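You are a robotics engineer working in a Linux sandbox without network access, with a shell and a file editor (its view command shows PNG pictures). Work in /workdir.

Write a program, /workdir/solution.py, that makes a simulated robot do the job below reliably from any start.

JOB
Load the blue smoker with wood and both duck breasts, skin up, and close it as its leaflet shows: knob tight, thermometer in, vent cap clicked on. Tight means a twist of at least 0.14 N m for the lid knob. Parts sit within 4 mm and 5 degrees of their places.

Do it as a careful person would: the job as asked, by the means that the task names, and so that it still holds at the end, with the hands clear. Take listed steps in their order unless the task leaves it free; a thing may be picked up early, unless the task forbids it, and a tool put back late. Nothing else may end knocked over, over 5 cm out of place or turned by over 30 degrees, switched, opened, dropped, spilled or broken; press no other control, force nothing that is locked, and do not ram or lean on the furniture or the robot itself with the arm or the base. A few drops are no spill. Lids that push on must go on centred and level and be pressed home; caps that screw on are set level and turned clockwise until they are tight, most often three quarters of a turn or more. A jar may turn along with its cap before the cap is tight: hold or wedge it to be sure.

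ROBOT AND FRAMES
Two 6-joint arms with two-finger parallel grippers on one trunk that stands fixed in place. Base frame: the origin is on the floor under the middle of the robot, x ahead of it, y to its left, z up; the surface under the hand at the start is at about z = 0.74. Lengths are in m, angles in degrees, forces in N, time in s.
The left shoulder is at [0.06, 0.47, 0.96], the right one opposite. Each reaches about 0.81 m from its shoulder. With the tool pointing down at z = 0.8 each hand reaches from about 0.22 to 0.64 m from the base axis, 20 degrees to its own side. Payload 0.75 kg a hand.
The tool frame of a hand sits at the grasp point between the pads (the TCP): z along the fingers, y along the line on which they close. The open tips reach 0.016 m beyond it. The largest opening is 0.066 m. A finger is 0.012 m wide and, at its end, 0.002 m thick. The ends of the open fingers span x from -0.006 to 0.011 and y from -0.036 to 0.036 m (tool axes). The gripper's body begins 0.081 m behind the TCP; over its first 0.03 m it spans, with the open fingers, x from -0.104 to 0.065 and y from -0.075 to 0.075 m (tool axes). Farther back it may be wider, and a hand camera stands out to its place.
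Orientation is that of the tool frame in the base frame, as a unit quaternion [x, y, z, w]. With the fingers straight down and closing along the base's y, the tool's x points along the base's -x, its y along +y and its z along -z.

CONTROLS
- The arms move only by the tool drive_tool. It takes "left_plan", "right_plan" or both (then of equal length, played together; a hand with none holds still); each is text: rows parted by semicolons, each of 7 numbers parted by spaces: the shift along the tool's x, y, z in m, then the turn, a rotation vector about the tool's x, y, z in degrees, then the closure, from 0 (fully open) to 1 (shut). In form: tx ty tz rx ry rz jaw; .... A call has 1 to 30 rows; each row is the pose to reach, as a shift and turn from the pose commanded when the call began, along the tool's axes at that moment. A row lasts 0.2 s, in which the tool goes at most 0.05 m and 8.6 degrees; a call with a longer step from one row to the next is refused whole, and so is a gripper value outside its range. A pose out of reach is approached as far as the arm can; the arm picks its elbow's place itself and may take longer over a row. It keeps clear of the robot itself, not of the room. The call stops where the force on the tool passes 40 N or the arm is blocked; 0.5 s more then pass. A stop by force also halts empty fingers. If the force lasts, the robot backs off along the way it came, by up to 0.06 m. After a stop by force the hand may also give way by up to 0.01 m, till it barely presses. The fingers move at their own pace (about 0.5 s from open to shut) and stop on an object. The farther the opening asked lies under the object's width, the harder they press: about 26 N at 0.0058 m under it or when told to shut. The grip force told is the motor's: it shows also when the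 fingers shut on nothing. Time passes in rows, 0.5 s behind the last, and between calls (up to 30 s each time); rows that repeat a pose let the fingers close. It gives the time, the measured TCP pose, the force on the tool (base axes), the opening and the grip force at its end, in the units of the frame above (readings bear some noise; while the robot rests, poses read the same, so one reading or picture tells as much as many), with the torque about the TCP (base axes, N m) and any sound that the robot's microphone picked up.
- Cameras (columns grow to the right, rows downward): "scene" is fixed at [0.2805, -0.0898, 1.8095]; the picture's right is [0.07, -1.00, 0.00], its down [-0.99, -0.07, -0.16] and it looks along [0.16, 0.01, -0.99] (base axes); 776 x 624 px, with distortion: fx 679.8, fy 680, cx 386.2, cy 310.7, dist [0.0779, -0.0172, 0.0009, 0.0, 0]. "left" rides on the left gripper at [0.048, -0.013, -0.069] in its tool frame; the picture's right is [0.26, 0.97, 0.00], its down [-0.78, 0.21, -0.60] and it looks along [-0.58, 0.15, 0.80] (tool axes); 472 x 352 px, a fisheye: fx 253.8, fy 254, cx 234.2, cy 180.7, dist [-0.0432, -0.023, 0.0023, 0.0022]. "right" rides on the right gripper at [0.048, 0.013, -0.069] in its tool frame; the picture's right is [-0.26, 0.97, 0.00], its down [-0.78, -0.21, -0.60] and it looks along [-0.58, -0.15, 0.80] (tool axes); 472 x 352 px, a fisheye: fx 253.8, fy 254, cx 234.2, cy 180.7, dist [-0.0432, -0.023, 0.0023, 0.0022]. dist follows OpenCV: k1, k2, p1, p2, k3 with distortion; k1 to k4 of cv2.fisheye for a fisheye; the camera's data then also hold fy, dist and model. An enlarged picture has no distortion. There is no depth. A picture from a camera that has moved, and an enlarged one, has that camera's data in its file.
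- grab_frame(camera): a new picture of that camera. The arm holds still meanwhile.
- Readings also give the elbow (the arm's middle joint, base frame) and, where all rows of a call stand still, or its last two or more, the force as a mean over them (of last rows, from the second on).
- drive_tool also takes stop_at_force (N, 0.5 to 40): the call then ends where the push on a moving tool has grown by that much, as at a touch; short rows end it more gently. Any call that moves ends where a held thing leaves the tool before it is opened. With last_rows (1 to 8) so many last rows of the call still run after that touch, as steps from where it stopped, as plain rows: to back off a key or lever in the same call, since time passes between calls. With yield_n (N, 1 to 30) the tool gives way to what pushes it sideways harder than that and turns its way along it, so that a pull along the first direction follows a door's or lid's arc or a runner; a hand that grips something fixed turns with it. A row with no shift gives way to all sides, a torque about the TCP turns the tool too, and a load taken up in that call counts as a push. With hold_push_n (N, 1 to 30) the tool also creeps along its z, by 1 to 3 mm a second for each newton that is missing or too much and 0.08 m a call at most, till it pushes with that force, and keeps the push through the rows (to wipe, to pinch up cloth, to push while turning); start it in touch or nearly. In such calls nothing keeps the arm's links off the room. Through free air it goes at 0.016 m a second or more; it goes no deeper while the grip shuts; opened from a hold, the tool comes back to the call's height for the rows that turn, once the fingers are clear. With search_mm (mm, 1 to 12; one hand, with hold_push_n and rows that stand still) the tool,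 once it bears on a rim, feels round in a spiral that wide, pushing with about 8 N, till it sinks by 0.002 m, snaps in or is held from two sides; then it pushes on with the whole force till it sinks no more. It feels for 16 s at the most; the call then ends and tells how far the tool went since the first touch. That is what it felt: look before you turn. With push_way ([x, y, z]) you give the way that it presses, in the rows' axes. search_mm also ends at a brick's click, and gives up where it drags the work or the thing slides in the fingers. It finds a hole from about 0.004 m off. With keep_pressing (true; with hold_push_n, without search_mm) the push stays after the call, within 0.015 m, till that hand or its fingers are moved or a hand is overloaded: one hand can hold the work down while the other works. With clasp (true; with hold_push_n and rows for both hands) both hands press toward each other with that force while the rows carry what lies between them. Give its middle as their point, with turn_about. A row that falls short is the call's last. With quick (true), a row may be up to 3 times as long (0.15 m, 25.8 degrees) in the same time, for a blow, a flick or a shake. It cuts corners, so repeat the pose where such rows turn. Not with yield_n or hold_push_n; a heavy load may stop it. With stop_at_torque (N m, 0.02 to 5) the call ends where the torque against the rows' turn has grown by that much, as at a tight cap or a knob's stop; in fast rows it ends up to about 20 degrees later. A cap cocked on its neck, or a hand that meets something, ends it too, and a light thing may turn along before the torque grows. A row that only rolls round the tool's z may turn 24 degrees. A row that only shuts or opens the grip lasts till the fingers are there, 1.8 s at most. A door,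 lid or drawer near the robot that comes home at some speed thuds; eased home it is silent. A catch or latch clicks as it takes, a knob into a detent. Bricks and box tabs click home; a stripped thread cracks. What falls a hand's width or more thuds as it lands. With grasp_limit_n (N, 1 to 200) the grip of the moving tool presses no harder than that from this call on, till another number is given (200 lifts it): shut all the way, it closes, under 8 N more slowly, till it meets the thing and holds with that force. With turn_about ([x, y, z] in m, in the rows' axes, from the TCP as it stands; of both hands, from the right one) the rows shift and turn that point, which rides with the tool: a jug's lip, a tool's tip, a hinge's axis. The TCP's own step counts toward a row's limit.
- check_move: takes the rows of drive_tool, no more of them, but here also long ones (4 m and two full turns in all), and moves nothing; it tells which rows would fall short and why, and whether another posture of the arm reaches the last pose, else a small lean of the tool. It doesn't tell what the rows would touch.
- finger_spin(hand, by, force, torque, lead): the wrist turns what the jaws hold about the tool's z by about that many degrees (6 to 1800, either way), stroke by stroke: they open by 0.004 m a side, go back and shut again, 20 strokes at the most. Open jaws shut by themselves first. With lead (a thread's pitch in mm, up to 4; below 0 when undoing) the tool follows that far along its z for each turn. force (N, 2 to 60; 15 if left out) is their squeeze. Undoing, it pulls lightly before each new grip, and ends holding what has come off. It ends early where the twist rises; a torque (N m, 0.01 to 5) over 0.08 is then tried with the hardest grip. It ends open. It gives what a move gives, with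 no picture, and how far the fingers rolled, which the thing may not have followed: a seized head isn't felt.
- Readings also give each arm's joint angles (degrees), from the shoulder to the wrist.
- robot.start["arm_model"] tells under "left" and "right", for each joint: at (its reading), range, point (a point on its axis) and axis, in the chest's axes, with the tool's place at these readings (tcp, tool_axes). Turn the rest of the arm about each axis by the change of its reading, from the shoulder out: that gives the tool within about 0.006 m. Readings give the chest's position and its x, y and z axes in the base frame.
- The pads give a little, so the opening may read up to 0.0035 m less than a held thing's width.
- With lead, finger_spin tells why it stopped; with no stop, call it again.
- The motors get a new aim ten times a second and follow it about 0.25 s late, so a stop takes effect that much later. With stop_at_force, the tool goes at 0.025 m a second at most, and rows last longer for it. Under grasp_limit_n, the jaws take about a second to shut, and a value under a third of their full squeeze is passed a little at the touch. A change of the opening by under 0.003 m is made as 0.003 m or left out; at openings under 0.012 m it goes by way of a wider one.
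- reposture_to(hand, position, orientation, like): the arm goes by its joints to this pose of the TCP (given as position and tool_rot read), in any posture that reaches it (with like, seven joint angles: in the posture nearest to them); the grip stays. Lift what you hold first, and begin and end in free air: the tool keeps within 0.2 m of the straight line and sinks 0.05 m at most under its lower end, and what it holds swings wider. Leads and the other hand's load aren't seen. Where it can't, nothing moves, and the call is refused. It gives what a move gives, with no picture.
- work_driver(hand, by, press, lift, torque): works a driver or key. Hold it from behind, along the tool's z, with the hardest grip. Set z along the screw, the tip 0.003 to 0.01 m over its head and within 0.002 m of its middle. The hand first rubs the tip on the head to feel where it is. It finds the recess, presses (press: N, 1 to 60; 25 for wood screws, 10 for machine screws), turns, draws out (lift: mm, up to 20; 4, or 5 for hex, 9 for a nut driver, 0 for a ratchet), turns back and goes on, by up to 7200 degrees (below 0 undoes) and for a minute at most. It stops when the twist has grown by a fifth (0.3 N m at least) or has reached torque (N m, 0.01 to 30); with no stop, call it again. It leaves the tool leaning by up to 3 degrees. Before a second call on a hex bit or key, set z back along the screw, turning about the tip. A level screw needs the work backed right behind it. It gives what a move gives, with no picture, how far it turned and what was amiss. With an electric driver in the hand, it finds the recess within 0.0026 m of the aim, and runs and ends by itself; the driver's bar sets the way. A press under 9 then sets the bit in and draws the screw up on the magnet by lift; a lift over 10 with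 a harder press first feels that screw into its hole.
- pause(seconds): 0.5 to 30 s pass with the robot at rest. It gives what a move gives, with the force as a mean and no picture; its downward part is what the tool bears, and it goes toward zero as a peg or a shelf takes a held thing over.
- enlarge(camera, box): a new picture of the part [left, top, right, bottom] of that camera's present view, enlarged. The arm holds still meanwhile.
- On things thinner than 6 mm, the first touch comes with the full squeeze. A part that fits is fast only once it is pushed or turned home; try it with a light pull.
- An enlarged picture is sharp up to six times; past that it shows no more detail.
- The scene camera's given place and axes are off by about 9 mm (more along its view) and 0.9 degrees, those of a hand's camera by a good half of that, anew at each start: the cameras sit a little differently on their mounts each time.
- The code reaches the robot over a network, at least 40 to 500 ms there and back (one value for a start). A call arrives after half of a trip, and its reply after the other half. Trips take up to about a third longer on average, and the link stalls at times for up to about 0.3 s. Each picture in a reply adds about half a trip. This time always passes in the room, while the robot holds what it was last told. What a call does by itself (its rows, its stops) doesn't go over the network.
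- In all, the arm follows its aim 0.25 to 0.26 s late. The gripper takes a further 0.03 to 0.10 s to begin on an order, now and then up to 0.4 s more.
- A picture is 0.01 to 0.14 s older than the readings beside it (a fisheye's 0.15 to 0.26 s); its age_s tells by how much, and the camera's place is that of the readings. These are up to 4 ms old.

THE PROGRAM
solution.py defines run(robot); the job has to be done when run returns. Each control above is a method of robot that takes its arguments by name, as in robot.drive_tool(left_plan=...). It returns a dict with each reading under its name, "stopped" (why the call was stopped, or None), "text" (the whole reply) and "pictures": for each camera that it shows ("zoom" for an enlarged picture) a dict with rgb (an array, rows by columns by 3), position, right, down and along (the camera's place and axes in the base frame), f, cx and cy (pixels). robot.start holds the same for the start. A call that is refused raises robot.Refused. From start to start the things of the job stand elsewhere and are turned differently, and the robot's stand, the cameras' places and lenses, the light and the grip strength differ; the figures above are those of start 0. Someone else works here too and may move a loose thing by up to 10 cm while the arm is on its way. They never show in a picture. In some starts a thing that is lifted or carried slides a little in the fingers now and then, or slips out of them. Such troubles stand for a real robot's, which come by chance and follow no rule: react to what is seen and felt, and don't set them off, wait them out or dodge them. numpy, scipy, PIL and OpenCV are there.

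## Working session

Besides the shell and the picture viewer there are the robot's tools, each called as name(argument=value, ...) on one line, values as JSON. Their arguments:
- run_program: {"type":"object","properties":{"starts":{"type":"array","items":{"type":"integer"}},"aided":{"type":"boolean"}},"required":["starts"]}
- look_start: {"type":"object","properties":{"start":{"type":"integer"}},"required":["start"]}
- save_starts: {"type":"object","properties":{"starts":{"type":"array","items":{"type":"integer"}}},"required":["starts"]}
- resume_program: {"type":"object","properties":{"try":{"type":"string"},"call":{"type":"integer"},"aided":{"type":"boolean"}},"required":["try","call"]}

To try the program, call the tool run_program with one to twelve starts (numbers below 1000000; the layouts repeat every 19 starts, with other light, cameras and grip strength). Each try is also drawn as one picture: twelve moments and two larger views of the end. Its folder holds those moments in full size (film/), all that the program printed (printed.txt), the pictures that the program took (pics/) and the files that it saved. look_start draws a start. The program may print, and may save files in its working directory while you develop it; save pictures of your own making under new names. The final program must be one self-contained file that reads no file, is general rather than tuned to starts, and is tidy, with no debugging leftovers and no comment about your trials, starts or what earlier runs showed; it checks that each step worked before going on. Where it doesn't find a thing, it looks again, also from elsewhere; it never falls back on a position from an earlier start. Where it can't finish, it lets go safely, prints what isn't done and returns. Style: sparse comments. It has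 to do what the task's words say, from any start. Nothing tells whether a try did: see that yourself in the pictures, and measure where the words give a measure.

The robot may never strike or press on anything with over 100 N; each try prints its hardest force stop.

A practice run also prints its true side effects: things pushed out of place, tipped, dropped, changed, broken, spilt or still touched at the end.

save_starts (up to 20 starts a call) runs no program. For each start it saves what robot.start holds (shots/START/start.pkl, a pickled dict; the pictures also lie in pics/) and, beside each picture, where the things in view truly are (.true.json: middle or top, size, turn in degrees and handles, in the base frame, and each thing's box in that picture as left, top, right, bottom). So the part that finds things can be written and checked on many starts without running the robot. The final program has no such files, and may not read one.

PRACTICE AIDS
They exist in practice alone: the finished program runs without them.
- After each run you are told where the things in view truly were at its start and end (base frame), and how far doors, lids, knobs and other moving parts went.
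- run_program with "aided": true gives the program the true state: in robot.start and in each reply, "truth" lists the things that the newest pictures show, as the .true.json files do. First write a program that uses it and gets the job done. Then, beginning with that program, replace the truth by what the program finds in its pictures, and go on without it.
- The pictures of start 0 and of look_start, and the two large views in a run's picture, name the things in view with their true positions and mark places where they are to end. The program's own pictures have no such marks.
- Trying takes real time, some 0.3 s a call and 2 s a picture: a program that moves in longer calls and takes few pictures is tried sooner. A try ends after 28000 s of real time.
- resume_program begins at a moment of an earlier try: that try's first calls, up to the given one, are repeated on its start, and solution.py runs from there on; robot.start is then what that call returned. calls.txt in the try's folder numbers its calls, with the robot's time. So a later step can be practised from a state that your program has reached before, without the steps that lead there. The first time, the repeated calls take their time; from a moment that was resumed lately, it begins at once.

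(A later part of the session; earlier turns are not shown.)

```bash
cd /workdir; cat src/k_job.py
```

```text
# ---------------------------------------------------------------- making room

TURNS = {"block": (0, 180), "guard": (0, 180), "grid": (0, 180), "knob": range(0, 360, 45), "cap": range(0, 360, 45)}
RIGHTING, FLIPPING = 74, 115  # as far as a hand can tip over next to the table, or with a breast on end


def seats(slot, base, near=None):
    """The poses that fill a slot of a bearer at base, or only the one nearest to a pose."""
    sort, _, y, z = slot
    poses = [base @ flat(0, y, yaw, z) for yaw in TURNS.get(sort, (0,))]
    return poses if near is None else [min(poses, key=lambda T: norm(between(near, T)))]


def all_ways(kind, R, spot):
    return [kind.lying(rz(yaw) @ R, *spot[:3, 3]) for yaw in range(0, 360, 30)]


def righted(thing, T, spot):
    """The poses on a spot in which a thing tipped as at T is turned as far toward upright as a hand can."""
    if thing.sort == "duck":
        turns = [angle * T[:3, 1] for angle in (-FLIPPING, FLIPPING)]
    elif tilt_of(T) > 150:
        turns = [RIGHTING * T[:3, :3] @ rz(a)[:, 0] for a in range(0, 360, 45)]
    else:
        turns = [min(RIGHTING, tilt_of(T)) * unit(np.cross(T[:3, 2], EZ))]
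    return [U for vector in turns for U in all_ways(thing.kind, turn(vector) @ T[:3, :3], spot)]


class Bench(Hands):
    """The pan is too heavy to lift and too far off to load, so it is slid nearer through a cleared lane."""

    bench, home, cornered = None, None, False

    def choose_bench(self):
        pan = self.things["pan"].place()
        board, grid = (apply(thing.place(), thing.kind.wire)[:, 1] for thing in map(self.things.get, ("board", "grid")))
        start = pan[1, 3]
        y = min(np.clip(grid.max() + 86, 0, 25), board.min() - 84)
        if y - 45 < start < y + 7 and start > -130:
            y = start
        x = (self.things["stand"].place() if self.home is None else self.home)[0, 3] - 86  # leaves room for the stand
        self.bench = flat(x if 286 < x < 298 else 298, y, -90)

    def lane(self):
        (x, start), y = self.things["pan"].place()[:2, 3], self.bench[1, 3]
        return Body([box((x - 112, x + 112), (min(y - 80, start), max(y + 76, start + 1)), (TABLE, TABLE + 62)),
                     box((182, max(x, 415)), (y - 80, y + 76), (TABLE, TABLE + 62))]), np.eye(4)

    def delivery(self, thing, spot, layout):
        """What it will cost to bring a thing, or what it bears, from a spot into the smoker, or else to lift it."""
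        plans, smoker = [], [(PLATFORM, np.eye(4)), (KINDS["pan"], self.bench)]
        for part in self.things.values():
            slots = [slot for slot in SLOTS if slot[0] == part.sort]
            if slots and part.rides(thing):
                base = raised(self.bench, 55 * (slots[0][1] == "lid"))
                plans.append(plan_move(self.arms, part.sort, spot @ inv(thing.place()) @ part.place(),
                                       seats(slots[0], base)[:3], layout + smoker, smoker))
        plans = plans or [plan_move(self.arms, thing.sort, spot, [spot], layout, layout)]
        return sum(plan[0] if plan else np.inf for plan in plans)

    def spots(self, thing, layout, rather_not=()):
        """Free spots on the table near the robot with what they cost, the best first."""
        here, found = thing.place(), []
        yaws = {"guard": (0, -90, 90, 180), "stand": (-90,), "grid": (-90, 90)}.get(thing.sort, (yaw_of(here),))
        far, step, shape = 440, 15, thing.kind.wire
        if is_tipped(here):  # it may be laid down in any direction
            far, step, shape = 500, 30, lathe([(thing.kind.size[1] / 2, 1)])
        for x, y, yaw in itertools.product(range(215, far, step), range(-500, 460, step), yaws):
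            spot = flat(x, y, yaw)
            outline = apply(spot, shape)
            cost = norm((spot - here)[:2, 3]) / 100 + abs(wrap(yaw - yaw_of(here))) / 90
            if outline[:, 0].min() > 200 and self.is_bare(outline):
                gap = min(body.gap_to(apply(inv(T), outline), 40) for body, T in layout)
                if gap > (8 if thing.sort == "guard" else 13):
                    cost += sum(3 * (body.gap_to(apply(inv(T), outline), 40) < 22) for body, T in rather_not)
                    found.append((cost + ((40 - gap) / 14) ** 2, spot))
        return sorted(found, key=lambda item: item[0])

    def hurdle(self, thing, spot, layout):
        """How high a thing has to be lifted on the straight way to a spot."""
        here = thing.place()
        foot = thing.kind.middle + patch(0, 0, 0, *thing.kind.size[:2] / 2 + 8)
        ends = [apply(T, foot) for T in (here, spot)]
        way = np.linspace(*ends, int(norm(spot[:2, 3] - here[:2, 3]) / 12) + 2)[1:].reshape(-1, 3)
        return max(0, heights(way[way[:, 0] > 185], layout).max() - thing.kind.lowest(here))

    def plan_aside(self, thing, keep_free, movable=(), reserve=False):
        """The best plan to set a thing aside so that it can be fetched later, or None."""
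        layout, best, limit = self.layout(thing, *movable), None, 40
        here = thing.place()
        if not (reserve or is_tipped(here) or plan_move(self.arms, thing.sort, here, [here], layout, layout, 80)):
            return None
        loose = [(other.kind, other.place()) for other in movable
                 if clearance(other.kind, other.place(), keep_free) > 12]
        spots = self.spots(thing, layout + keep_free, loose)
        if is_tipped(here):
            return self.plan_righting(thing, [spot for _, spot in spots], layout)
        for cost, spot in spots:
            if cost < limit:
                cost += self.hurdle(thing, spot, layout) / 4
            if cost < limit and clearance(thing.kind, spot, layout + keep_free) > 8:
                plan = plan_move(self.arms, thing.sort, None if reserve else here, [spot], layout, layout, limit - cost)
                total = cost + plan[0] + self.delivery(thing, spot, layout) if plan else np.inf
                if total < limit:
                    best, limit = plan, total - 1.5
        return best

    def plan_righting(self, thing, spots, layout):
        """A plan that turns a tipped thing toward upright, or else lays it so that this can be done next."""
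        def plan(start, goals):
            return plan_move(self.arms, thing.sort, start, goals, layout, layout, 25 if start is T else 20)

        def free(poses):
            return [U for U in poses
                    if clearance(thing.kind, U, layout[1:]) > 8 and self.room_at(apply(U, thing.kind.wire)) > 25]

        T = thing.place()
        direct = thing.sort == "thermometer" and tilt_of(T) < 150  # it can only stand in the lid
        grommet = all_ways(thing.kind, np.eye(3), self.bench @ flat(0, GROMMET, 0, 69))
        plans = (plan(T, free(righted(thing, T, spot))) for spot in spots if not direct)
        plans = list(itertools.islice(filter(None, plans), 12))
        if plans:
            return min(plans, key=lambda option: option[0])
        for spot in spots:
            poses = free(all_ways(thing.kind, T[:3, :3], spot))
            if plan(T, poses):
                best = plan(T, [U for U in poses if plan(U, grommet if direct else free(righted(thing, U, spot)))])
                if best:
                    return best
        return None

    def clear_lane(self):
        """Takes the next thing out of the pan's way; tells whether there was one."""
        pan, guard, grid = (self.things[name] for name in ("pan", "guard", "grid"))
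        small = [thing for thing in self.known() if not thing.parent and not thing.slot
                 and thing.kind.size.max() < (120 if thing.place()[2, 3] < TABLE + 4 else 100)]
        keep_free = [self.lane()]
        in_lane = [thing for thing in small + [grid, guard] if not thing.parent
                   and clearance(thing.kind, thing.place(), keep_free) < (-3 if thing is grid else 10)]
        if guard in in_lane:
            plan = self.plan_aside(guard, keep_free, small, True)
            if plan:
                keep_free.append((guard.kind, plan[3]))
        for thing in small + in_lane:
            if thing in in_lane or clearance(thing.kind, thing.place(), keep_free) < 10:
                plan = self.plan_aside(thing, keep_free[:1] if thing is guard else keep_free)
                if thing is guard and thing.place()[0, 3] > 500 and (not plan or plan[0] > 9):
                    self.drag(thing, BAR_ENDS, nudge(thing.place(), np.r_[-130, np.zeros(5)]))
                elif plan:
                    self.set_aside(thing, plan)
                elif not self.explored:
                    self.explore()
                else:
                    self.loosen([thing])
                return True
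        for thing in small:
            if not is_tipped(thing.place()) and self.delivery(thing, thing.place(), self.layout(thing, pan)) == np.inf:
                plan = self.plan_aside(thing, keep_free)
                if plan:
                    self.set_aside(thing, plan)
                    return True
        return False

    def fetch_pan(self):
        """Does the next step of bringing the pan to where the hands can load it; tells whether there was one."""
        pan = self.things["pan"]
        (x, y), far = pan.place()[:2, 3], pan.place()[0, 3] > 450
        if far or self.bench is None:
            self.choose_bench()
        goal = self.bench
        if x < goal[0, 3] + 20 and abs(y - goal[1, 3]) < 25 and abs(wrap(yaw_of(pan.place()) + 90)) < 15:
            return False
        if not self.clear_lane():
            if abs(y - goal[1, 3]) > (7 if far else 20):
                board, slant = self.things["board"], 0.15 * abs(y - goal[1, 3])
                nearest = min(x, apply(board.place(), board.kind.wire)[:, 0].max() + 118) if far else goal[0, 3]
                self.drag(pan, LONG_WALLS, flat(np.clip(nearest, x - slant, x + slant), goal[1, 3], -90))
            else:
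                self.drag(pan, SHORT_WALLS[52 if self.things["grid"].slot else 42], goal)
        return True

    def stand_is_home(self, shift, spin):
        if self.home is None:
            return True
        miss = between(self.things["stand"].place(), self.home)
        return norm(miss[:2]) < shift and abs(miss[5]) < spin

    def return_stand(self):
        """Carries the stand round the smoker toward where it stood, or shoves it the last bit that no grip allows.

        Tells whether it could be brought any nearer.
        """
        stand, pan = self.things["stand"], self.things["pan"]
        here, layout, home = stand.place(), self.layout(stand), self.home
        yaw = yaw_of(home) + np.clip(wrap(yaw_of(pan.place()) - yaw_of(home), 180), -16, 16)
        shifts = itertools.product(range(-60, 120, 4), range(-160, 161, 20))
        for shift in sorted(shifts, key=lambda shift: np.hypot(shift[0], 3 * shift[1])):
            spot = flat(*home[:2, 3] + shift, yaw)
            way = between(here, spot)
            if clearance(stand.kind, spot, layout) < 1 or norm(way) < 8:
                continue
            if -80 < way[0] < -6 and abs(way[1]) < 11 and abs(way[5]) < 12:
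                plan = plan_drag(self.arms, stand, behind("stand", 90 if here[0, 1] < 0 else 270), spot, layout)
                if plan:
                    self.shove(stand, *plan, beyond=15)
                    return True
            if stand.kind.gap(spot, pan.kind, pan.place(), 50) > 47:
                plan = plan_move(self.arms, "stand", here, [spot], layout, layout, 8)
                if plan:
                    side = pan.place()[1, 3] + np.clip(here[1, 3] - pan.place()[1, 3], -140, 140)
                    self.set_aside(stand, plan, [(T[0, 3], side) for T in (here, spot)])
                    return True
        stuck = norm((home - here)[:2, 3]) > 100 and self.delivery(stand, here, layout) == np.inf
        if stuck:
            self.loosen([stand])
        return stuck

    def loosen(self, things):
        """Pushes one of some things straight along the table to where a hand can fetch it."""
        options = []
        for thing in things:
            here, layout = thing.place(), self.layout(thing)
            tilt, z = (22, 10) if thing.sort == "duck" else (5, 2)  # a breast may lie on its board
            if thing.sort not in PUSHES or tilt_of(here) > tilt or here[2, 3] > TABLE + z:
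                continue
            least = min(3, clearance(thing.kind, here, layout) - 1)
            for distance, heading in itertools.product((25, 50, 80), PUSHES[thing.sort][2]):
                track = [pose(s * rz(yaw_of(here) + heading)[:, 0]) @ here for s in np.linspace(8, distance, 8)]
                if (all(clearance(thing.kind, T, layout) > least for T in track)
                        and self.room_at(apply(track[-1], thing.kind.wire)) > 5):
                    options.append((self.delivery(thing, track[-1], layout) + distance / 10, thing, heading, track[-1]))
        for cost, thing, heading, goal in sorted(options, key=lambda option: option[0]):
            plan = cost < np.inf and plan_drag(self.arms, thing, behind(thing.sort, heading), goal, self.layout(thing))
            if plan:
                self.shove(thing, *plan)
                if thing.sort == "duck":  # it may have slid off the board
                    self.mislay(thing)
                return
        self.cornered = True
        raise Trouble(f"no hand can move the {things[0].sort}")

    def move_aside(self, things):
        """Brings one of some things to where a hand can fetch it, or else takes away what stands against them."""
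        against = [(thing.kind, thing.place()) for thing in things]
        things = things + [other for other in self.known() if other.sort in ("stand", "knob", "block")
                           and not other.parent and other not in things
                           and clearance(other.kind, other.place(), against) < 12]
        for thing in things:
            plan = self.plan_aside(thing, [])
            if plan:
                return self.set_aside(thing, plan)
        return self.loosen(things)

    def lay_flat(self):
        """Takes a wide part off what it has fallen on; tells whether there was one that a hand could move."""
        for thing in filter(Thing.is_propped, self.known()):
            layout = self.layout(thing)
            spots = [T for parent, T in filter(None, [thing.origin])
                     if not parent and T[2, 3] < TABLE + 4 and clearance(thing.kind, T, layout) > 3]
            plan = plan_move(self.arms, thing.sort, thing.place(), spots, layout, layout) or self.plan_aside(thing, [])
            if plan:
                self.set_aside(thing, plan)
                return True
        return False

    def free_hand(self, arm):
        """Puts down what a hand still holds: where it was, on a free spot or else right below."""
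        thing = arm.held
        if thing:
            with suppress(Trouble):
                self.grip(arm, thing)
                self.put(arm, *thing.origin)
        if arm.held:
            with suppress(Trouble):
                self.grip(arm, thing)
                layout = self.layout(thing)
                for _, spot in self.spots(thing, layout):
                    T = spot @ arm.hold.T
                    if strain(arm, T) + crowding(T, arm.hold.release, thing.kind, spot, layout) < 6:
                        self.put(arm, None, spot)
                        break
        if arm.held:
            with suppress(Trouble):
                while arm.width > arm.hold.least and arm.creep(raised(arm.place(), -8), learn=False)[2] > -5:
                    pass
            self.mislay(thing)
            arm.held = None
        if arm.jaw == 1:
            arm.open(max(arm.width + 7, arm.hold.release))


# ---------------------------------------------------------------- the job

class Job(Bench):
    latest, tight, presses, twists, returns = None, False, 0, 0, 0

    def open_slots(self):
        return [slot for slot in SLOTS if all(thing.slot != slot for thing in self.things.values())]

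    def strays(self):
        """The things that lie in or on the smoker but not in their places."""
        pan = self.things["pan"]
        return [thing for thing in self.known() if not thing.slot and thing is not pan
                and (abs(apply(inv(pan.place()) @ thing.place(), thing.kind.middle)) < pan.kind.high + 200 * EZ).all()]

    def load(self, slot):
        """Brings the part that is easiest to fetch into a slot, or first to where a hand can fetch it."""
        bearer = self.things[slot[1]]
        strays, plans = self.strays(), []
        parts = [thing for thing in strays or self.known() if thing.sort == slot[0] and not thing.slot]
        if strays:
            parts = sorted(parts, key=lambda thing: norm((thing.place() - seats(slot, bearer.place())[0])[:2, 3]))[:1]
        for thing in parts:
            goals = seats(slot, bearer.place(), thing.place() if thing.parent is bearer else None)
            if is_tipped(thing.place()):
                goals = [goals[0] @ pose(R=rz(a)) for a in range(0, 360, 30) if thing.sort == "thermometer"]
            layout, ribs = self.layout(thing), (RIBS, self.things["pan"].place())
            plan = plan_move(self.arms, thing.sort, thing.place(), goals, layout + [ribs], layout,
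                             least=-0.5 if self.cornered else 2)
            if plan:
                plans.append((plan, thing))
        if not parts and not strays:
            for thing in self.things.values():
                if thing.sought:
                    thing.sought, thing.sighting = False, (np.nan, thing.last)
            raise Trouble(f"the {slot[0]} is nowhere to be seen")
        if not plans:
            stand = self.things["stand"]
            return self.move_aside([stand if thing.rides(stand) else thing for thing in parts + strays])
        (_, arm, hold, goal), thing = min(plans, key=lambda item: item[0][0])
        goal, sighting = inv(bearer.place()) @ goal, inv(self.scene_camera()) @ bearer.place()
        self.grasp(arm, thing, hold)
        self.put(arm, bearer, goal)
        thing.tries, self.latest, self.cornered = thing.tries + 1, thing.sort, False
        if thing.sort == "lid":
            self.close(thing, bearer, slot[3], sighting)
        thing.slot = slot

    def close(self, lid, pan, z, sighting):
        """Checks the lid against where the pan was seen before; it then stands for the whole smoker."""
        self.park_arms()
        lid.rest(None, TABLE + z, 3, 1.5)
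        shot = self.zoom(apply(lid.place(), lid.kind.wire), 25)
        self.locate(shot, self.scene_camera, ["scene"], lid)
        T = self.scene_camera() @ sighting
        trace("CLOSE", (lid.place() - T)[:3, 3]); keep(shot); audit(self, lid, pan)  # DEV
        if 3.5 < norm((lid.place() - T)[:2, 3]) < 12 and lid.tries < 4:  # further off, the whole smoker was moved
            pan.attach(None, flat(*T[:2, 3], yaw_of(T)), [0.3, 0.3, 0.3, 0.1, 0.1, 0.2])
            lid.rest(pan, z, 0.5, 0.3)
            raise Trouble("the lid sits askew")
        lid.kind = CLOSED
        pan.attach(lid, flat(0, 0, 0, -z), [0.7, 0.7, 0.2, 0.1, 0.1, 0.4])

    def inspect(self):
        """Measures the parts last put in; one that is off its place has to be put in again."""
        root = self.things[self.things["pan"].blocks[-1]]
        parts = [thing for thing in self.known() if thing.sort == self.latest and thing.slot and thing is not root]
        shot = self.zoom(apply(root.place(), root.kind.wire), 25)
        self.belief.blur(root.name, [1.5, 1.5, 0, 0, 0, 0.7])
        self.locate(shot, self.scene_camera, ["scene"], root, 0.3)
        for thing in [thing for thing in parts if self.in_view(shot, thing) > 0.3]:
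            self.belief.blur(thing.name, [2, 2, 0, 0, 0, 1.5])
            seen = self.locate(shot, self.scene_camera, ["scene"], thing, min(0.4, thing.wanted()))
            T = self.belief[thing.name]
            shift = np.hypot(T[0, 3], T[1, 3] - thing.slot[2])
            spin = abs(wrap(yaw_of(T), 180)) * (thing.sort not in ROUND)
            trace("INSPECT", thing.name, round(seen, 2), T[:3, 3], round(shift, 1), round(spin, 1)); audit(self, thing, thing.parent)  # DEV
            if not seen or shift > min(3.6, 2.3 + 0.3 * thing.tries) or spin > min(4.5, 2.9 + 0.4 * thing.tries):
                print(f"The {thing.sort} is {shift:.1f} mm and {spin:.1f} degrees off its place.")
                thing.slot = None
                if not seen:
                    thing.lose()
        keep(shot)  # DEV

    def tighten(self):
        """Runs the knob down in long strokes, then turns it on in small steps until the twist is enough."""
        knob = self.things["knob"]
        knob.attach(knob.parent, flat(0, 0, 0, 42), [0.3, 0.3, 1.5, 0.2, 0.2, 1])
        arm, hold = plan_touch(self.arms, knob, KNOB_RIM, self.layout(knob))
        self.enclose(arm, knob, hold)
        arm.relax()
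        for _ in range(9):
            arm.roll(-150 - arm.q[5], 20)
            self.grip(arm, knob)
            if not arm.roll(280, 10, stop_at_torque=0.1):
                trace("STROKE stop", arm.q[5], arm.twist())  # DEV
                self.grip(arm, knob)
                for _ in range(15):
                    arm.roll(1.5, 2)
                    trace("  twist", round(arm.q[5], 1), round(arm.twist(), 2))  # DEV
                    if arm.twist() > 0.3:
                        self.tight = True
                        break
            arm.open(hold.opening)
            if self.tight:
                knob.rest(knob.parent, 40, 0.3, 1)
                self.arms[0].clicked = self.arms[1].clicked = False  # the next click will be the cap's
                return self.rise(arm, 930)
        raise Trouble("the knob does not get tight")

    def snapped(self):
        return any(arm.clicked for arm in self.arms)

    def snap(self):
        """Presses the cap home with the shut fingers."""
        cap = self.things["cap"]
        arm, hold = plan_touch(self.arms, cap, CAP_TOP, self.layout(cap))
        aim = self.approach(arm, cap, hold)
        arm.shut(200)
        arm.go(aim(5), 8)
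        arm.settle(aim(5))
        arm.creep(aim(), learn=False)
        for force, deeper in ((10, 0), (16, 0), (23, 0), (30, 0), (30, 5), (30, 12)):
            arm.press(force)
            if deeper and not self.snapped():
                with suppress(Stopped):
                    arm.open(7)
                    arm.creep(raised(arm.place(), -deeper), learn=False)
            if self.snapped():
                cap.rest(cap.parent, 40, 0.3, 1)
                break
        self.rise(arm, 930)

    def square_dial(self):
        """Turns the thermometer in its grommet until its dial reads the right way round."""
        dial = self.things["thermometer"]
        arm, hold = plan_touch(self.arms, dial, DIAL_RIM, self.layout(dial))
        self.enclose(arm, dial, hold)
        angle = yaw_of(self.belief[dial.name])
        arm.roll(np.clip(arm.q[5], -150 - min(angle, 0), 150 - max(angle, 0)) - arm.q[5], 20)
        self.grip(arm, dial)
        arm.roll(angle, 5, stop_at_torque=0.2)
        arm.open(hold.opening)
        self.belief.value[dial.name] = self.belief[dial.name] @ pose(R=rz(-angle))
        self.rise(arm, 930)

    def step(self):
        """Looks at the table and does what is next; tells whether there was anything to do."""
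        for arm in self.arms:
            if not arm.calibrated:
                self.calibrate(arm)
        self.survey()
        if self.home is None and self.things["stand"].origin:
            self.home = self.things["stand"].origin[1]
        if self.lay_flat():
            return True
        if self.latest and not any(map(Thing.is_propped, self.strays())):
            self.inspect()
        slots = self.open_slots()
        save_state(self, slots[:1])  # DEV
        if not self.things["lid"].slot and self.fetch_pan():
            return True
        if self.things["knob"].slot and not self.tight:
            self.tighten()
        elif self.things["cap"].slot and self.presses < (1 if self.snapped() else 4):
            self.snap()
            self.presses += 1
        elif slots:
            self.load(slots[0])
        elif self.twists < 3 and abs(yaw_of(self.belief["thermometer"])) > 3.3:
            self.twists += 1
            self.square_dial()
        elif self.returns < 7 and not self.stand_is_home(46, 28):
            self.returns += 1
            return self.return_stand()
        else:
            return False
        return True

    def left_to_do(self):
        return ([f"put in the {slot[0]}" for slot in self.open_slots()]
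                + ["tighten the knob"] * (not self.tight) + ["click the cap on"] * (not self.snapped())
                + ["put the stand back"] * (not self.stand_is_home(50, 30)))


def do_job(job):
    failures = 0
    for _ in range(80):
        try:
            if not job.step():
                break
            failures = job.arms[0].blame = job.arms[1].blame = 0
        except Exception as trouble:
            print(f"Setback: {trouble}.")
            trace("!!!", trouble, "" if isinstance(trouble, Trouble) else "BUG " + __import__("traceback").format_exc())  # DEV
            failures += 1
            busy = [arm for arm in job.arms if arm.hold and not arm.parked]
            for arm in job.arms:
                with suppress(Exception):
                    job.free_hand(arm)
            for arm in busy:
                arm.hold.cost, arm.blame = arm.hold.cost + 1.5, failures - 1
                if failures == 3:  # the fault may lie in what was learnt about this arm
                    with suppress(Exception):
                        job.park_arms()
                        arm.forget()
            if failures > 6:
                break
    with suppress(Exception):
        job.park_arms()
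    print("Not done: " + ", ".join(job.left_to_do()) + "." if job.left_to_do() else "The smoker is loaded and closed.")
```

```bash
cd /workdir; cat src/i_hands.py; cat src/e_arm.py
```

```text
# ---------------------------------------------------------------- handling

WEIGHTS = {"pan": 12, "lid": 4.6, "guard": 1.8, "duck": 1.6, "stand": 1.3, "grid": 0.7}  # N
GRIPS = {"duck": 5, "cap": 3}  # N; anything else takes the full grip
DEPTHS = {"guard": 17, "grid": 15.5, "lid": 7, "knob": 8, "cap": 10.5, "thermometer": 34}  # from first touch to seat
RESTS = {"block": 7, "guard": 5, "duck": 7, "knob": 4.2, "cap": 5.2, "thermometer": 17}  # higher is not in the seat
LEVEL = {"grid": 3.2, "lid": 2.6}  # the most tilt in the seat
UNGUIDED, PEGS = ("block", "guard", "duck"), ("knob", "thermometer")


class Hands(Survey):
    """Taking, carrying, sliding and setting down."""

    def confirm(self, arm, thing):
        """Checks a thing from close by; if glare hides it time and again, the scene camera's word has to do."""
        self.belief.blur(thing.name, [0.4, 0.4, 0, 0, 0, 0.4])
        if not self.look(arm, thing)[thing] and thing.misses < 2 and self.in_view(self.shot, thing) > 0.1:
            thing.misses += 1
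            raise Trouble(f"the {thing.sort} is not where it was")

    def approach(self, arm, thing, hold):
        """Brings the open hand over a thing; returns what gives the tool pose at a height above the hold."""
        def aim(height=0.0):
            return raised(thing.place() @ hold.T, height)

        trace("GRASP", thing.name, arm.name, hold.note, thing.place()[:3, 3])  # DEV
        planned, arm.hold = thing.place(), hold
        above = arm.over(aim(), max(915, aim(90)[2, 3]))
        self.belief.blur(thing.name, np.multiply([2, 2, 5, 3, 3, 1], thing.is_propped()))
        for view in (above, lookout(320, 100 * arm.side), above):
            self.look_from(arm, view)
            trace("DOUBT", arm.name, round(arm.doubt(), 1))  # DEV
            if view is above and arm.doubt() < 15:  # else it needs a view with more landmarks
                break
        arm.jaw = 1 - hold.opening / OPEN
        for height in (55, 22):
            arm.go(aim(height))
            self.confirm(arm, thing)
            if norm(between(planned, thing.place())[:3 if thing.sort in ROUND else 6]) > 20:
                raise Trouble(f"the {thing.sort} stands otherwise than planned")
        return aim

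    def enclose(self, arm, thing, hold):
        aim = self.approach(arm, thing, hold)
        arm.go(aim(7), 8)
        arm.settle(aim(7), 1.0)
        if arm.creep(aim())[2] < -4.5:
            for other in HOLDS.get(thing.sort, []):
                other.cost += abs(other.T[:3, 1] @ hold.T[:3, 1])
            raise Trouble(f"the fingers meet something beside the {thing.sort}")
        arm.settle(aim())
        self.look(arm, thing); audit(self, thing, None); trace("  grasp miss", between(aim(), arm.place()))  # DEV

    def grip(self, arm, thing):
        most = arm.hold.width + (7 if thing.sort == "pan" else 3)
        arm.shut(GRIPS.get(thing.sort, 200))
        if arm.width > most and thing.sort in GRIPS:  # a light grip stalls if the fingertips rub on something
            arm.creep(raised(arm.place(), 2.5))
            arm.shut(GRIPS[thing.sort])
        if not arm.hold.least < arm.width < most:
            raise Trouble(f"the fingers closed to {arm.width:.0f} mm on the {thing.sort}")

    def grasp(self, arm, thing, hold):
        self.enclose(arm, thing, hold)
        thing.misses += 1
        self.grip(arm, thing)
        if not (thing.origin and thing.is_propped()):
            thing.origin = thing.parent, self.belief[thing.name]
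        thing.misses = 0
        relative = inv(arm.place()) @ thing.place()
        relative[1, 3] -= apply(relative, hold.point)[1]
        thing.attach(arm, relative, [1.2, 1, 1.2, 1.5, 2, 1.5])
        arm.held = thing

    def mislay(self, thing):
        """Notes that a thing has to be sought somewhere below where it was."""
        T = thing.place()
        floor = heights(apply(T, [thing.kind.middle]), self.layout(thing))[0]
        thing.attach(None, raised(T, floor - thing.kind.lowest(T)), [5] * 6)
        thing.lose()

    def let_go(self, arm, parent, z, shift=2.0, spin=2.0):
        thing, arm.held = arm.held, None
        if parent or tilt_of(thing.place()) < 10:
            thing.rest(parent, z, shift, spin)
        else:
            self.mislay(thing)
        arm.relax()
        arm.open(arm.hold.release)
        ways = [raised(arm.place(), height) for height in (50, 35, 20)]
        arm.go(next((T for T in ways if arm.joints_for(T) is not None), ways[-1]), 12)
        if thing.found:
            self.look(arm, thing)
            audit(self, thing, thing.parent)  # DEV

    def check_load(self, arm, *things):
        """Looks at how the held thing sits, and at some other things."""
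        thing = arm.held
        if arm.width < arm.hold.least:
            raise Trouble(f"the {thing.sort} slipped out")
        self.belief.blur(thing.name, [0.25, 0.1, 0.25, 0.3, 0.5, 0.2])
        shares = self.look(arm, *things)
        if things and thing.kind.size.max() > 100:
            audit(self, thing, things[0])  # DEV
            for other, share in self.look_from_above(thing, *things).items():
                shares[other] += share
        for other in things:
            if not shares[other] and self.in_view(self.shot, other) > 0.3:
                other.misses += 1
                raise Trouble(f"the {other.sort} is not where it was")
        if things and not shares[thing] and not thing.by_feel:  # it gets one fresh grip
            thing.by_feel = True
            raise Trouble(f"the {thing.sort} is not seen in the hand")
        return shares[thing]

    def carry(self, arm, goal, margin):
        """Takes the held thing to a tool pose, as low as what stands on the way allows."""
        thing, start = arm.held, arm.place()
        layout, hand = self.layout(thing), hand_body(round(arm.width))

        def is_clear(tool):
            T = tool @ self.belief[thing.name]
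            points = apply(T, thing.kind.wire)
            return (clearance(thing.kind, T, layout, margin) >= margin and clearance(hand, tool, layout, 14) >= 14
                    and (points[:, 2].min() > TABLE + 50 or self.room_at(points) > 15))

        for z in max(start[2, 3], goal[2, 3]) + np.arange(0, 150, 12):
            path = arm.path(at_height(start, z), at_height(goal, z))
            if path and all(is_clear(arm.place(q)) for q in path):
                if z > start[2, 3] + 2:
                    arm.go(at_height(start, z), 15)
                arm.go(at_height(goal, z), 20)
                if z > goal[2, 3] + 2:
                    arm.go(goal, 12)
                return
        raise Trouble(f"there is no way for the {thing.sort}")

    def hover(self, arm, aim, parent, height, via=()):
        """Lifts the held thing and brings it over its place, by way of some points as far as they are in reach."""
        thing = arm.held
        arm.load = -WEIGHTS.get(thing.sort, 0) * EZ
        arm.go(raised(arm.place(), 22), 8)
        margin = 14 if self.check_load(arm) else 35
        for point in via:
            stop = nudge(aim(height), np.r_[point - (aim() @ self.belief[thing.name])[:2, 3], np.zeros(4)])
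            if strain(arm, stop) < np.inf:
                self.carry(arm, stop, margin)
        self.carry(arm, aim(height), margin)
        if parent:
            self.belief.blur(parent.blocks[-1], [0.4, 0.4, 0, 0, 0, 0.2])
        for _ in range(3):
            self.check_load(arm, *[parent] * bool(parent))
            audit(self, thing, parent)  # DEV
            miss = between(arm.place(), aim(height))
            if norm(miss[:2]) < 2.5 and norm(miss[3:]) < 1.5:
                break
            arm.go(aim(height), 8)

    def line_up(self, arm, aim, parent, height):
        """Brings the held thing closely over its place."""
        foot = self.belief[arm.held.name][:3, 3]
        if norm((aim(height) - arm.place())[:3, 3]) > 5:
            arm.go(aim(height), 10)
        for _ in range(3):
            arm.settle(aim(height), point=foot)
            self.check_load(arm, parent)
            audit(self, arm.held, parent)  # DEV
            if norm(between(arm.place() @ pose(foot), aim(height) @ pose(foot))[[0, 1, 5]]) < 0.9:
                break

    def lower(self, arm, aim, height, stir=0.0, end=-2.5):
        """Sets the held thing down from a height above its place, feeling for it; tells how high it came to rest."""
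        foot = self.belief[arm.held.name][:3, 3]
        if stir:
            arm.creep(aim(height - 3), foot, learn=False)
            height -= 11
            miss = arm.creep(aim(height), foot, stir, learn=False)
            trace("  stirred to", round(height, 1), "miss", miss)  # DEV
            if miss[2] < -4:
                return height - miss[2]
        levels, step = np.linspace(height, end, int((height - end) / 6 + 2.6), retstep=True)
        rest = np.inf
        for height in levels[1:]:
            last, rest = rest, height - arm.creep(aim(height), foot, learn=False)[2]
            trace("  lowered to", round(height, 1), "rest", round(rest, 1), between(arm.place() @ pose(foot), aim(height) @ pose(foot)))  # DEV
            if rest > height + 4 and rest > last + 0.6 * step:
                break
        return rest

    def seat(self, arm, aim, parent):
        """Lowers the held thing into its seat, feeling for the way in."""
        sort = arm.held.sort
        depth, peg = DEPTHS.get(sort, 0), sort in PEGS
        gap = depth + 4.5 + peg if depth else 7
        if sort == "guard":  # its skirts have to pass the ledges first
            self.line_up(arm, aim, parent, 48)
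            self.lower(arm, aim, 48, end=gap + 2)
        for attempt, stir in enumerate((2, 3.5, 2.5, 4.5, 3)):
            self.line_up(arm, aim, parent, gap)
            rest = self.lower(arm, aim, gap, stir * (sort not in PEGS + UNGUIDED))
            trace("REST", sort, rest)  # DEV
            if peg and rest > 3:
                arm.press(6, **{"search_mm": 4} if rest > depth - 5 - depth / 10 else {})
                rest = (arm.place() - aim())[2, 3]
                trace("REST after search", rest)  # DEV
            if sort in LEVEL and rest < 5.5:
                self.belief.blur(arm.held.name, [2] * 6)
                seen = self.look(arm)[arm.held] > 0.42 - 0.03 * attempt
                trace("LEVEL", sort, round(rest, 1), turn_of(arm.held.place())[:2], round(tilt_of(arm.held.place()), 1)); audit(self, arm.held, parent)  # DEV
                if seen and rest < 4.8 and tilt_of(arm.held.place()) < LEVEL[sort] - 0.4 * rest:
                    return
            elif rest < RESTS.get(sort, 0):
                if sort in UNGUIDED:
                    self.line_up(arm, aim, parent, max(rest, 0) + 0.5)
                return
            self.belief.blur(parent.blocks[-1], [1, 1, 0, 0, 0, 0.5])
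        raise Trouble(f"the {sort} does not go into its seat")

    def put(self, arm, parent, goal, via=()):
        """Carries the held thing to a pose on the table or on another thing and lets it go there."""
        thing = arm.held

        def aim(above=0.0):
            return raised((parent.place() @ goal if parent else goal) @ inv(self.belief[thing.name]), above)

        miss = between(arm.place(), aim())
        if parent and thing.sort in UNGUIDED and norm(miss[:3]) < 9 and norm(miss[3:]) < 12:
            self.check_load(arm, parent)
            self.line_up(arm, aim, parent, 2)
        elif parent:
            self.hover(arm, aim, parent, max(parent.kind.size[2] + 15 - goal[2, 3], 20))
            self.seat(arm, aim, parent)
        else:
            self.hover(arm, aim, None, 22, via)
            self.lower(arm, aim, 22)
        self.let_go(arm, parent, goal[2, 3])

    def set_aside(self, thing, plan, via=()):
        _, arm, hold, goal = plan
        self.grasp(arm, thing, hold)
        self.put(arm, None, goal, via)

    def drag(self, thing, choices, goal):
        plan = plan_drag(self.arms, thing, choices, goal, self.layout(thing))
        if not plan:
            raise Trouble(f"no hand can slide the {thing.sort}")
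        arm, hold, end = plan
        self.grasp(arm, thing, hold)
        aim = end @ inv(self.belief[thing.name])
        arm.load = unit(arm.place()[:3, 3] - aim[:3, 3]) * WEIGHTS[thing.sort]
        with suppress(Trouble):
            way = between(arm.place(), aim)
            if norm(way[:2]) > 40:
                arm.go(nudge(aim, -way * 25 / norm(way[:2])), 10)
            arm.go(aim, 6)
        self.let_go(arm, None, TABLE, 5, 4)

    def shove(self, thing, arm, hold, end, beyond=3):
        """Slides a light thing with the fingers behind it, aiming beyond the end since the arm trails."""
        aim = self.approach(arm, thing, hold)
        arm.go(aim(), 6)
        arm.go(pose(beyond * unit((end - thing.place())[:3, 3])) @ end @ hold.T, 4)
        thing.attach(None, end, [3, 3, 0.3, 0.2, 0.2, 5])
        arm.go(arm.over(arm.place(), TABLE + 120), 10)
        self.look(arm, thing)


# ---------------------------------------------------------------- arm control

# Reading minus command of each joint once it has moved up, or down, its range.
LAG = np.array([[-0.14, 0.12], [0.41, 3.35], [-0.1, 0.8], [-0.15, 0.15], [-0.22, 0.34], [-0.33, 0.28]])
GIVE = np.array([0.23, 0.24, 0.24, 0.5, 0.5, 0.5])  # degrees per N m
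LEARNING = np.array([0.35, 0.7, 0.5, 0.3, 0.3, 0.3])
LIMITS = np.array([[-165, -95, 24, -165, 8, -172], [165, 69, 172, 165, 123, 172]])
DRIFT = [1, 1, 1, 0.25, 0.25, 0.25]
OPEN = 66


class Stopped(Trouble):
    """A move ended early."""


class Arm:
    """One arm, with its friction and with the errors of its readings as parts of the belief."""

    def __init__(self, robot, belief, name):
        self.robot, self.belief, self.name = robot, belief, name
        self.side = side = 1 if name == "left" else -1
        self.signs = np.array([-side, 1, 1, -side, 1, -side])
        self.blocks = [(name, part) for part in ("zero", "flex", "tool", "drift")]
        self.mount = name, "mount"
        self.q, self.held, self.hold, self.jaw, self.blame = None, None, None, 0.0, 0
        self.parked = self.synced = self.calibrated = self.clicked = False
        self.way, self.extra, self.load = np.zeros(6, int), np.zeros((6, 2)), np.zeros(3)
        self.forget()
        self.read(robot.start)
        self.aim = self.q - self.lag(self.q)

    def forget(self):
        """Drops all that is known of the errors of the readings and of where the camera sits."""
        belief, side, self.calibrated = self.belief, self.side, False
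        belief.put(self.blocks[0], np.zeros(6), [1.2, 1.5, 1.5, 3, 2.5, 2.5])
        belief.put(self.blocks[1], np.zeros(6), [0.8] * 6)
        belief.put(self.blocks[2], np.eye(4), [2, 2, 3, 0.4, 0.4, 0.4])
        belief.put(self.blocks[3], np.zeros(6), DRIFT)
        axes = np.c_[[0.256 * side, 0.9667, 0], [-0.7756, 0.2054 * side, -0.5969], [-0.577, 0.1528 * side, 0.8023]]
        belief.put(self.mount, pose([47.8, -12.6 * side, -70], turn(turn_of(axes))), [4, 4, 4, 0.35, 0.35, 0.35])

    def read(self, reply):
        name = self.name
        T = pose(np.array(reply[name + "_position"]) * 1000, Rotation.from_quat(reply[name + "_tool_rot"]).as_matrix())
        q = np.delete(reply[name + "_joint angles"], 2) * self.signs
        J = jacobian(self.side, q)
        q = q + np.linalg.solve(J.T @ J + 1.3 * np.eye(6), J.T @ between(fk(self.side, q), T))
        if self.q is not None:
            self.belief.fade(self.blocks[3], np.exp(-norm((q - self.q) * [1, 1, 1, 0.6, 0.6, 0.4]) / 40), DRIFT)
        self.q, self.reply, self.width = q, reply, reply[name + "_gripper_width"] * 1000
        self.clicked |= bool(re.search("heard:.*(snap|click)", reply.get("text", "")))

    def twist(self):
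        """The torque that resists a clockwise turn, in N m."""
        return -self.place()[:3, 2] @ self.reply[self.name + "_torque"]

    def place(self, q=None):
        """Where the tool truly is at these readings."""
        zero, flex, tool, drift = (self.belief[block] for block in self.blocks)
        q = self.q if q is None else q
        return nudge(fk(self.side, q + zero + flex * joint_loads(self.side, q)) @ tool, drift)

    def camera(self):
        return self.place() @ self.belief[self.mount]

    def doubt(self):
        """The variance of the direction in which the camera looks."""
        _, H = self.belief.slope(self.camera, self.blocks + [self.mount])
        return np.trace((H @ self.belief.cov @ H.T)[3:, 3:])

    def joints_for(self, T):
        zero, flex, tool, drift = (self.belief[block] for block in self.blocks)
        q = ik(self.side, nudge(T, -drift) @ inv(tool))
        if q is not None:
            q = q - zero - flex * joint_loads(self.side, q - zero)
            if ((q > LIMITS[0]) & (q < LIMITS[1])).all():
                return q
        return None

    def over(self, T, z):
        """The pose T at another height, drawn toward the shoulder as far as the reach demands."""
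        back = unit(np.r_[[60, 470 * self.side] - T[:2, 3], np.zeros(4)])
        for pull in range(0, 150, 10):
            U = nudge(at_height(T, z), pull * back)
            q = self.joints_for(U)
            if q is not None and q[2] > 36:
                return U
        return at_height(T, z)

    def lag(self, q, way=None):
        way, scale = self.way if way is None else way, np.ones(6)
        scale[1:3] = np.maximum(0.2, joint_loads(self.side, q)[1:3])
        torque = np.degrees(self.load @ jacobian(self.side, q)[:3]) / 1000
        return LAG[range(6), way] * scale + self.extra[range(6), way] + GIVE * torque

    def path(self, A, B, step=25):
        """Readings along a straight, eased move, turning whichever way the wrist allows."""
        yaw = yaw_of(B[:3, :3] @ A[:3, :3].T)
        rest, shift = turn_of(rz(-yaw) @ B[:3, :3] @ A[:3, :3].T), B[:3, 3] - A[:3, 3]
        for angle in (yaw, yaw - np.copysign(360, yaw)):
            count = int(1.5 * max(norm(shift), 3.5 * abs(angle), 3.5 * norm(rest)) / step) + 2
            t = np.linspace(0, 1, count + 1)
            path = [self.joints_for(pose(A[:3, 3] + s * shift, rz(s * angle) @ turn(s * rest) @ A[:3, :3]))
                    for s in t * t * (3 - 2 * t)]
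            if all(q is not None for q in path) and abs(np.diff(path, axis=0)).max() < 25:
                return path[1:]
        return None

    def play(self, aims, **options):
        """Sends commanded joint angles as rows."""
        for first in range(0, len(aims), 30):
            origin, part = inv(fk(self.side, self.aim)), aims[first:first + 30]
            steps = [origin @ fk(self.side, q) for q in part]
            rows = "; ".join(" ".join(f"{v:.6f}" for v in (*D[:3, 3] / 1000, *turn_of(D), self.jaw)) for D in steps)
            self.read(self.robot.drive_tool(**{self.name + "_plan": rows}, **options))
            self.aim, self.parked = part[-1], False
            trace("play", self.name, len(part), "dev", self.q - self.aim, "F", np.array(self.reply[self.name + "_contact_force"]), "w", round(self.width, 1), options, brief(self.reply))  # DEV
            if self.reply["stopped"] or "out of reach" in self.reply["text"]:
                self.lose_aim()
                raise Stopped(f"the {self.name} arm stopped: {self.reply['stopped'] or 'out of reach'}")

    def lose_aim(self):
        self.aim, self.synced = self.q - [0, 1.8, 0.3, 0, 0, 0], False

    def relax(self):
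        """Takes the strain off the arm, so that it stays put when it lets go."""
        self.load, self.extra = np.zeros(3), np.zeros((6, 2))
        self.play(list(np.linspace(self.aim, self.q - (self.lag(self.q, 0) + self.lag(self.q, 1)) / 2, 4)[1:]))

    def follow(self, path, learn=True, **options):
        """Moves the readings along a path, commanding each joint ahead by its friction."""
        last, aims, asked = self.q, [self.aim], np.zeros(6, bool)
        for k, q in enumerate(path):
            way = self.way
            moves = abs((path[min(2, len(path) - 1)] if k < 2 else q) - last) > 0.04
            self.way = np.where(moves, (path[min(2, len(path) - 1)] if k < 2 else q) < last, way)
            stages = [self.q, q] if k == 0 and (way != self.way).any() else [q]
            last, asked = np.where(moves & (k > 1), q, last), asked | moves
            for stage in stages:
                aim = np.where(asked, stage - self.lag(stage), aims[-1])
                step = between(fk(self.side, aims[-1]), fk(self.side, aim))
                aims += list(np.linspace(aims[-1], aim, int(max(norm(step[:3]) / 45, norm(step[3:]) / 8)) + 2)[1:])
        before = self.q  # DEV
        self.play(aims[1:] + aims[-1:], **options)
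        pickle.dump((self.side, before, np.array(path), np.array(aims), self.q, self.way.copy(), asked, learn, self.held and self.held.sort), open("moves.pkl", "ab"))  # DEV
        if learn and self.synced:
            self.extra[range(6), self.way] += np.clip(self.q - path[-1], -1.5, 1.5) * asked * LEARNING
        elif learn:
            self.aim = self.aim + (self.q - path[-1]) * asked
        trace("  miss", between(self.place(path[-1]), self.place()), "q", self.q - path[-1], "way", self.way)  # DEV

    def go(self, T, step=25, **options):
        path = self.path(self.place(), T, step)
        if path is None:
            raise Trouble(f"the {self.name} arm cannot reach {T[:3, 3].round()}")
        self.follow(path, **options)

    def joints_to_shift(self, point, miss, spared=()):
        """The change of the joints that shifts a point of the tool, sparing the shoulder and elbow, which stick."""
        weight, cost = np.array([1, 1, 0.5, 0.8, 0.8, 0.8]), np.array([0.5, 0.5, 1.0, 0.2, 0.2, 0.2])
        J, cost[list(spared)] = jacobian(self.side, self.q), 1e3
        J[:3] += np.radians(np.cross(J[3:].T, self.place()[:3, :3] @ point).T)
        J = J * weight[:, None]
        for _ in range(3):
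            change = np.linalg.solve(J.T @ J + np.diag(cost ** 2), J.T @ (miss * weight))
            cost[abs(change) < [0.04, 0.12, 0.45, 0, 0, 0]] = 1e3
        return change

    def creep(self, T, point=TIP, stir=0.0, **options):
        """A short move of a point of the tool, which may circle on its way; returns how far it stays off."""
        miss = between(self.place() @ pose(point), T @ pose(point))
        count = 28 if stir else int(norm(miss[:3]) / 3) + 1
        t = np.linspace(0, 1, count + 1)[1:, None]
        path = self.q + t * self.joints_to_shift(point, miss)
        if stir:
            circle = [self.joints_to_shift(point, stir * axis, (1, 2)) for axis in np.eye(6)[:2]]
            path += np.minimum(1, 8 * np.minimum(t, 1 - t)) * np.c_[np.cos(20 * t), np.sin(20 * t)] @ circle
        self.follow(list(path), **options)
        return between(self.place() @ pose(point), T @ pose(point))

    def press(self, force, **options):
        """Pushes straight down for a while."""
        rows = "; ".join([f"0 0 0 0 0 0 {self.jaw}"] * 12)
        self.read(self.robot.drive_tool(**{self.name + "_plan": rows}, hold_push_n=force,
                                        push_way=list(-self.place()[2, :3]), **options))
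        trace("press", self.name, force, options, "at", self.place()[:3, 3], "F", np.array(self.reply[self.name + "_contact_force"]), brief(self.reply))  # DEV
        self.lose_aim()

    def roll(self, angle, step, **options):
        """Turns the last joint alone; tells whether it went all the way."""
        count = int(abs(angle) / step) + 1
        try:
            self.play([self.aim + np.eye(6)[5] * angle * (k + 1) / count for k in range(count)], **options)
        except Stopped:
            return False
        return True

    def settle(self, T, tolerance=0.5, point=TIP):
        miss = between(self.place() @ pose(point), T @ pose(point))
        blocked = 0
        for _ in range(3):
            if norm(miss[:2]) < tolerance and abs(miss[2]) < 1 + tolerance and norm(miss[3:]) < 1.3:
                break
            miss = self.creep(T, point)
            blocked += miss[2] < -4
            pressing = self.reply[self.name + "_contact_force"][2] > 19
            if blocked == 3 or (blocked and pressing):
                raise Stopped(f"the {self.name} hand bears on something")
            if pressing:
                break

    def jump(self, T):
        """Goes through free air by the joints, which also sets the command anew."""
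        q = self.joints_for(T)
        if q is None:
            raise Trouble(f"the {self.name} arm cannot reach {T[:3, 3].round()}")
        self.way, self.extra = (q < self.q) * 1, np.zeros((6, 2))
        aim = q - self.lag(q)
        goal = fk(self.side, aim)
        self.read(self.robot.reposture_to(hand=self.name, position=list(goal[:3, 3] / 1000),
                                          orientation=list(Rotation.from_matrix(goal[:3, :3]).as_quat()),
                                          like=list(np.insert(aim * self.signs, 2, 0))))
        self.aim, self.parked, self.synced = aim, False, True
        trace("jump", self.name, T[:3, 3], "q", q, "miss", self.q - q, brief(self.reply))  # DEV
        if self.reply["stopped"]:
            self.lose_aim()
            raise Stopped(f"the {self.name} arm stopped: {self.reply['stopped']}")

    def open(self, width=OPEN):
        self.jaw = 1 - min(width, OPEN) / OPEN
        self.play([self.aim] * 3, grasp_limit_n=200)

    def shut(self, force):
        self.jaw = 1.0
        self.play([self.aim] * 5, grasp_limit_n=force)
```

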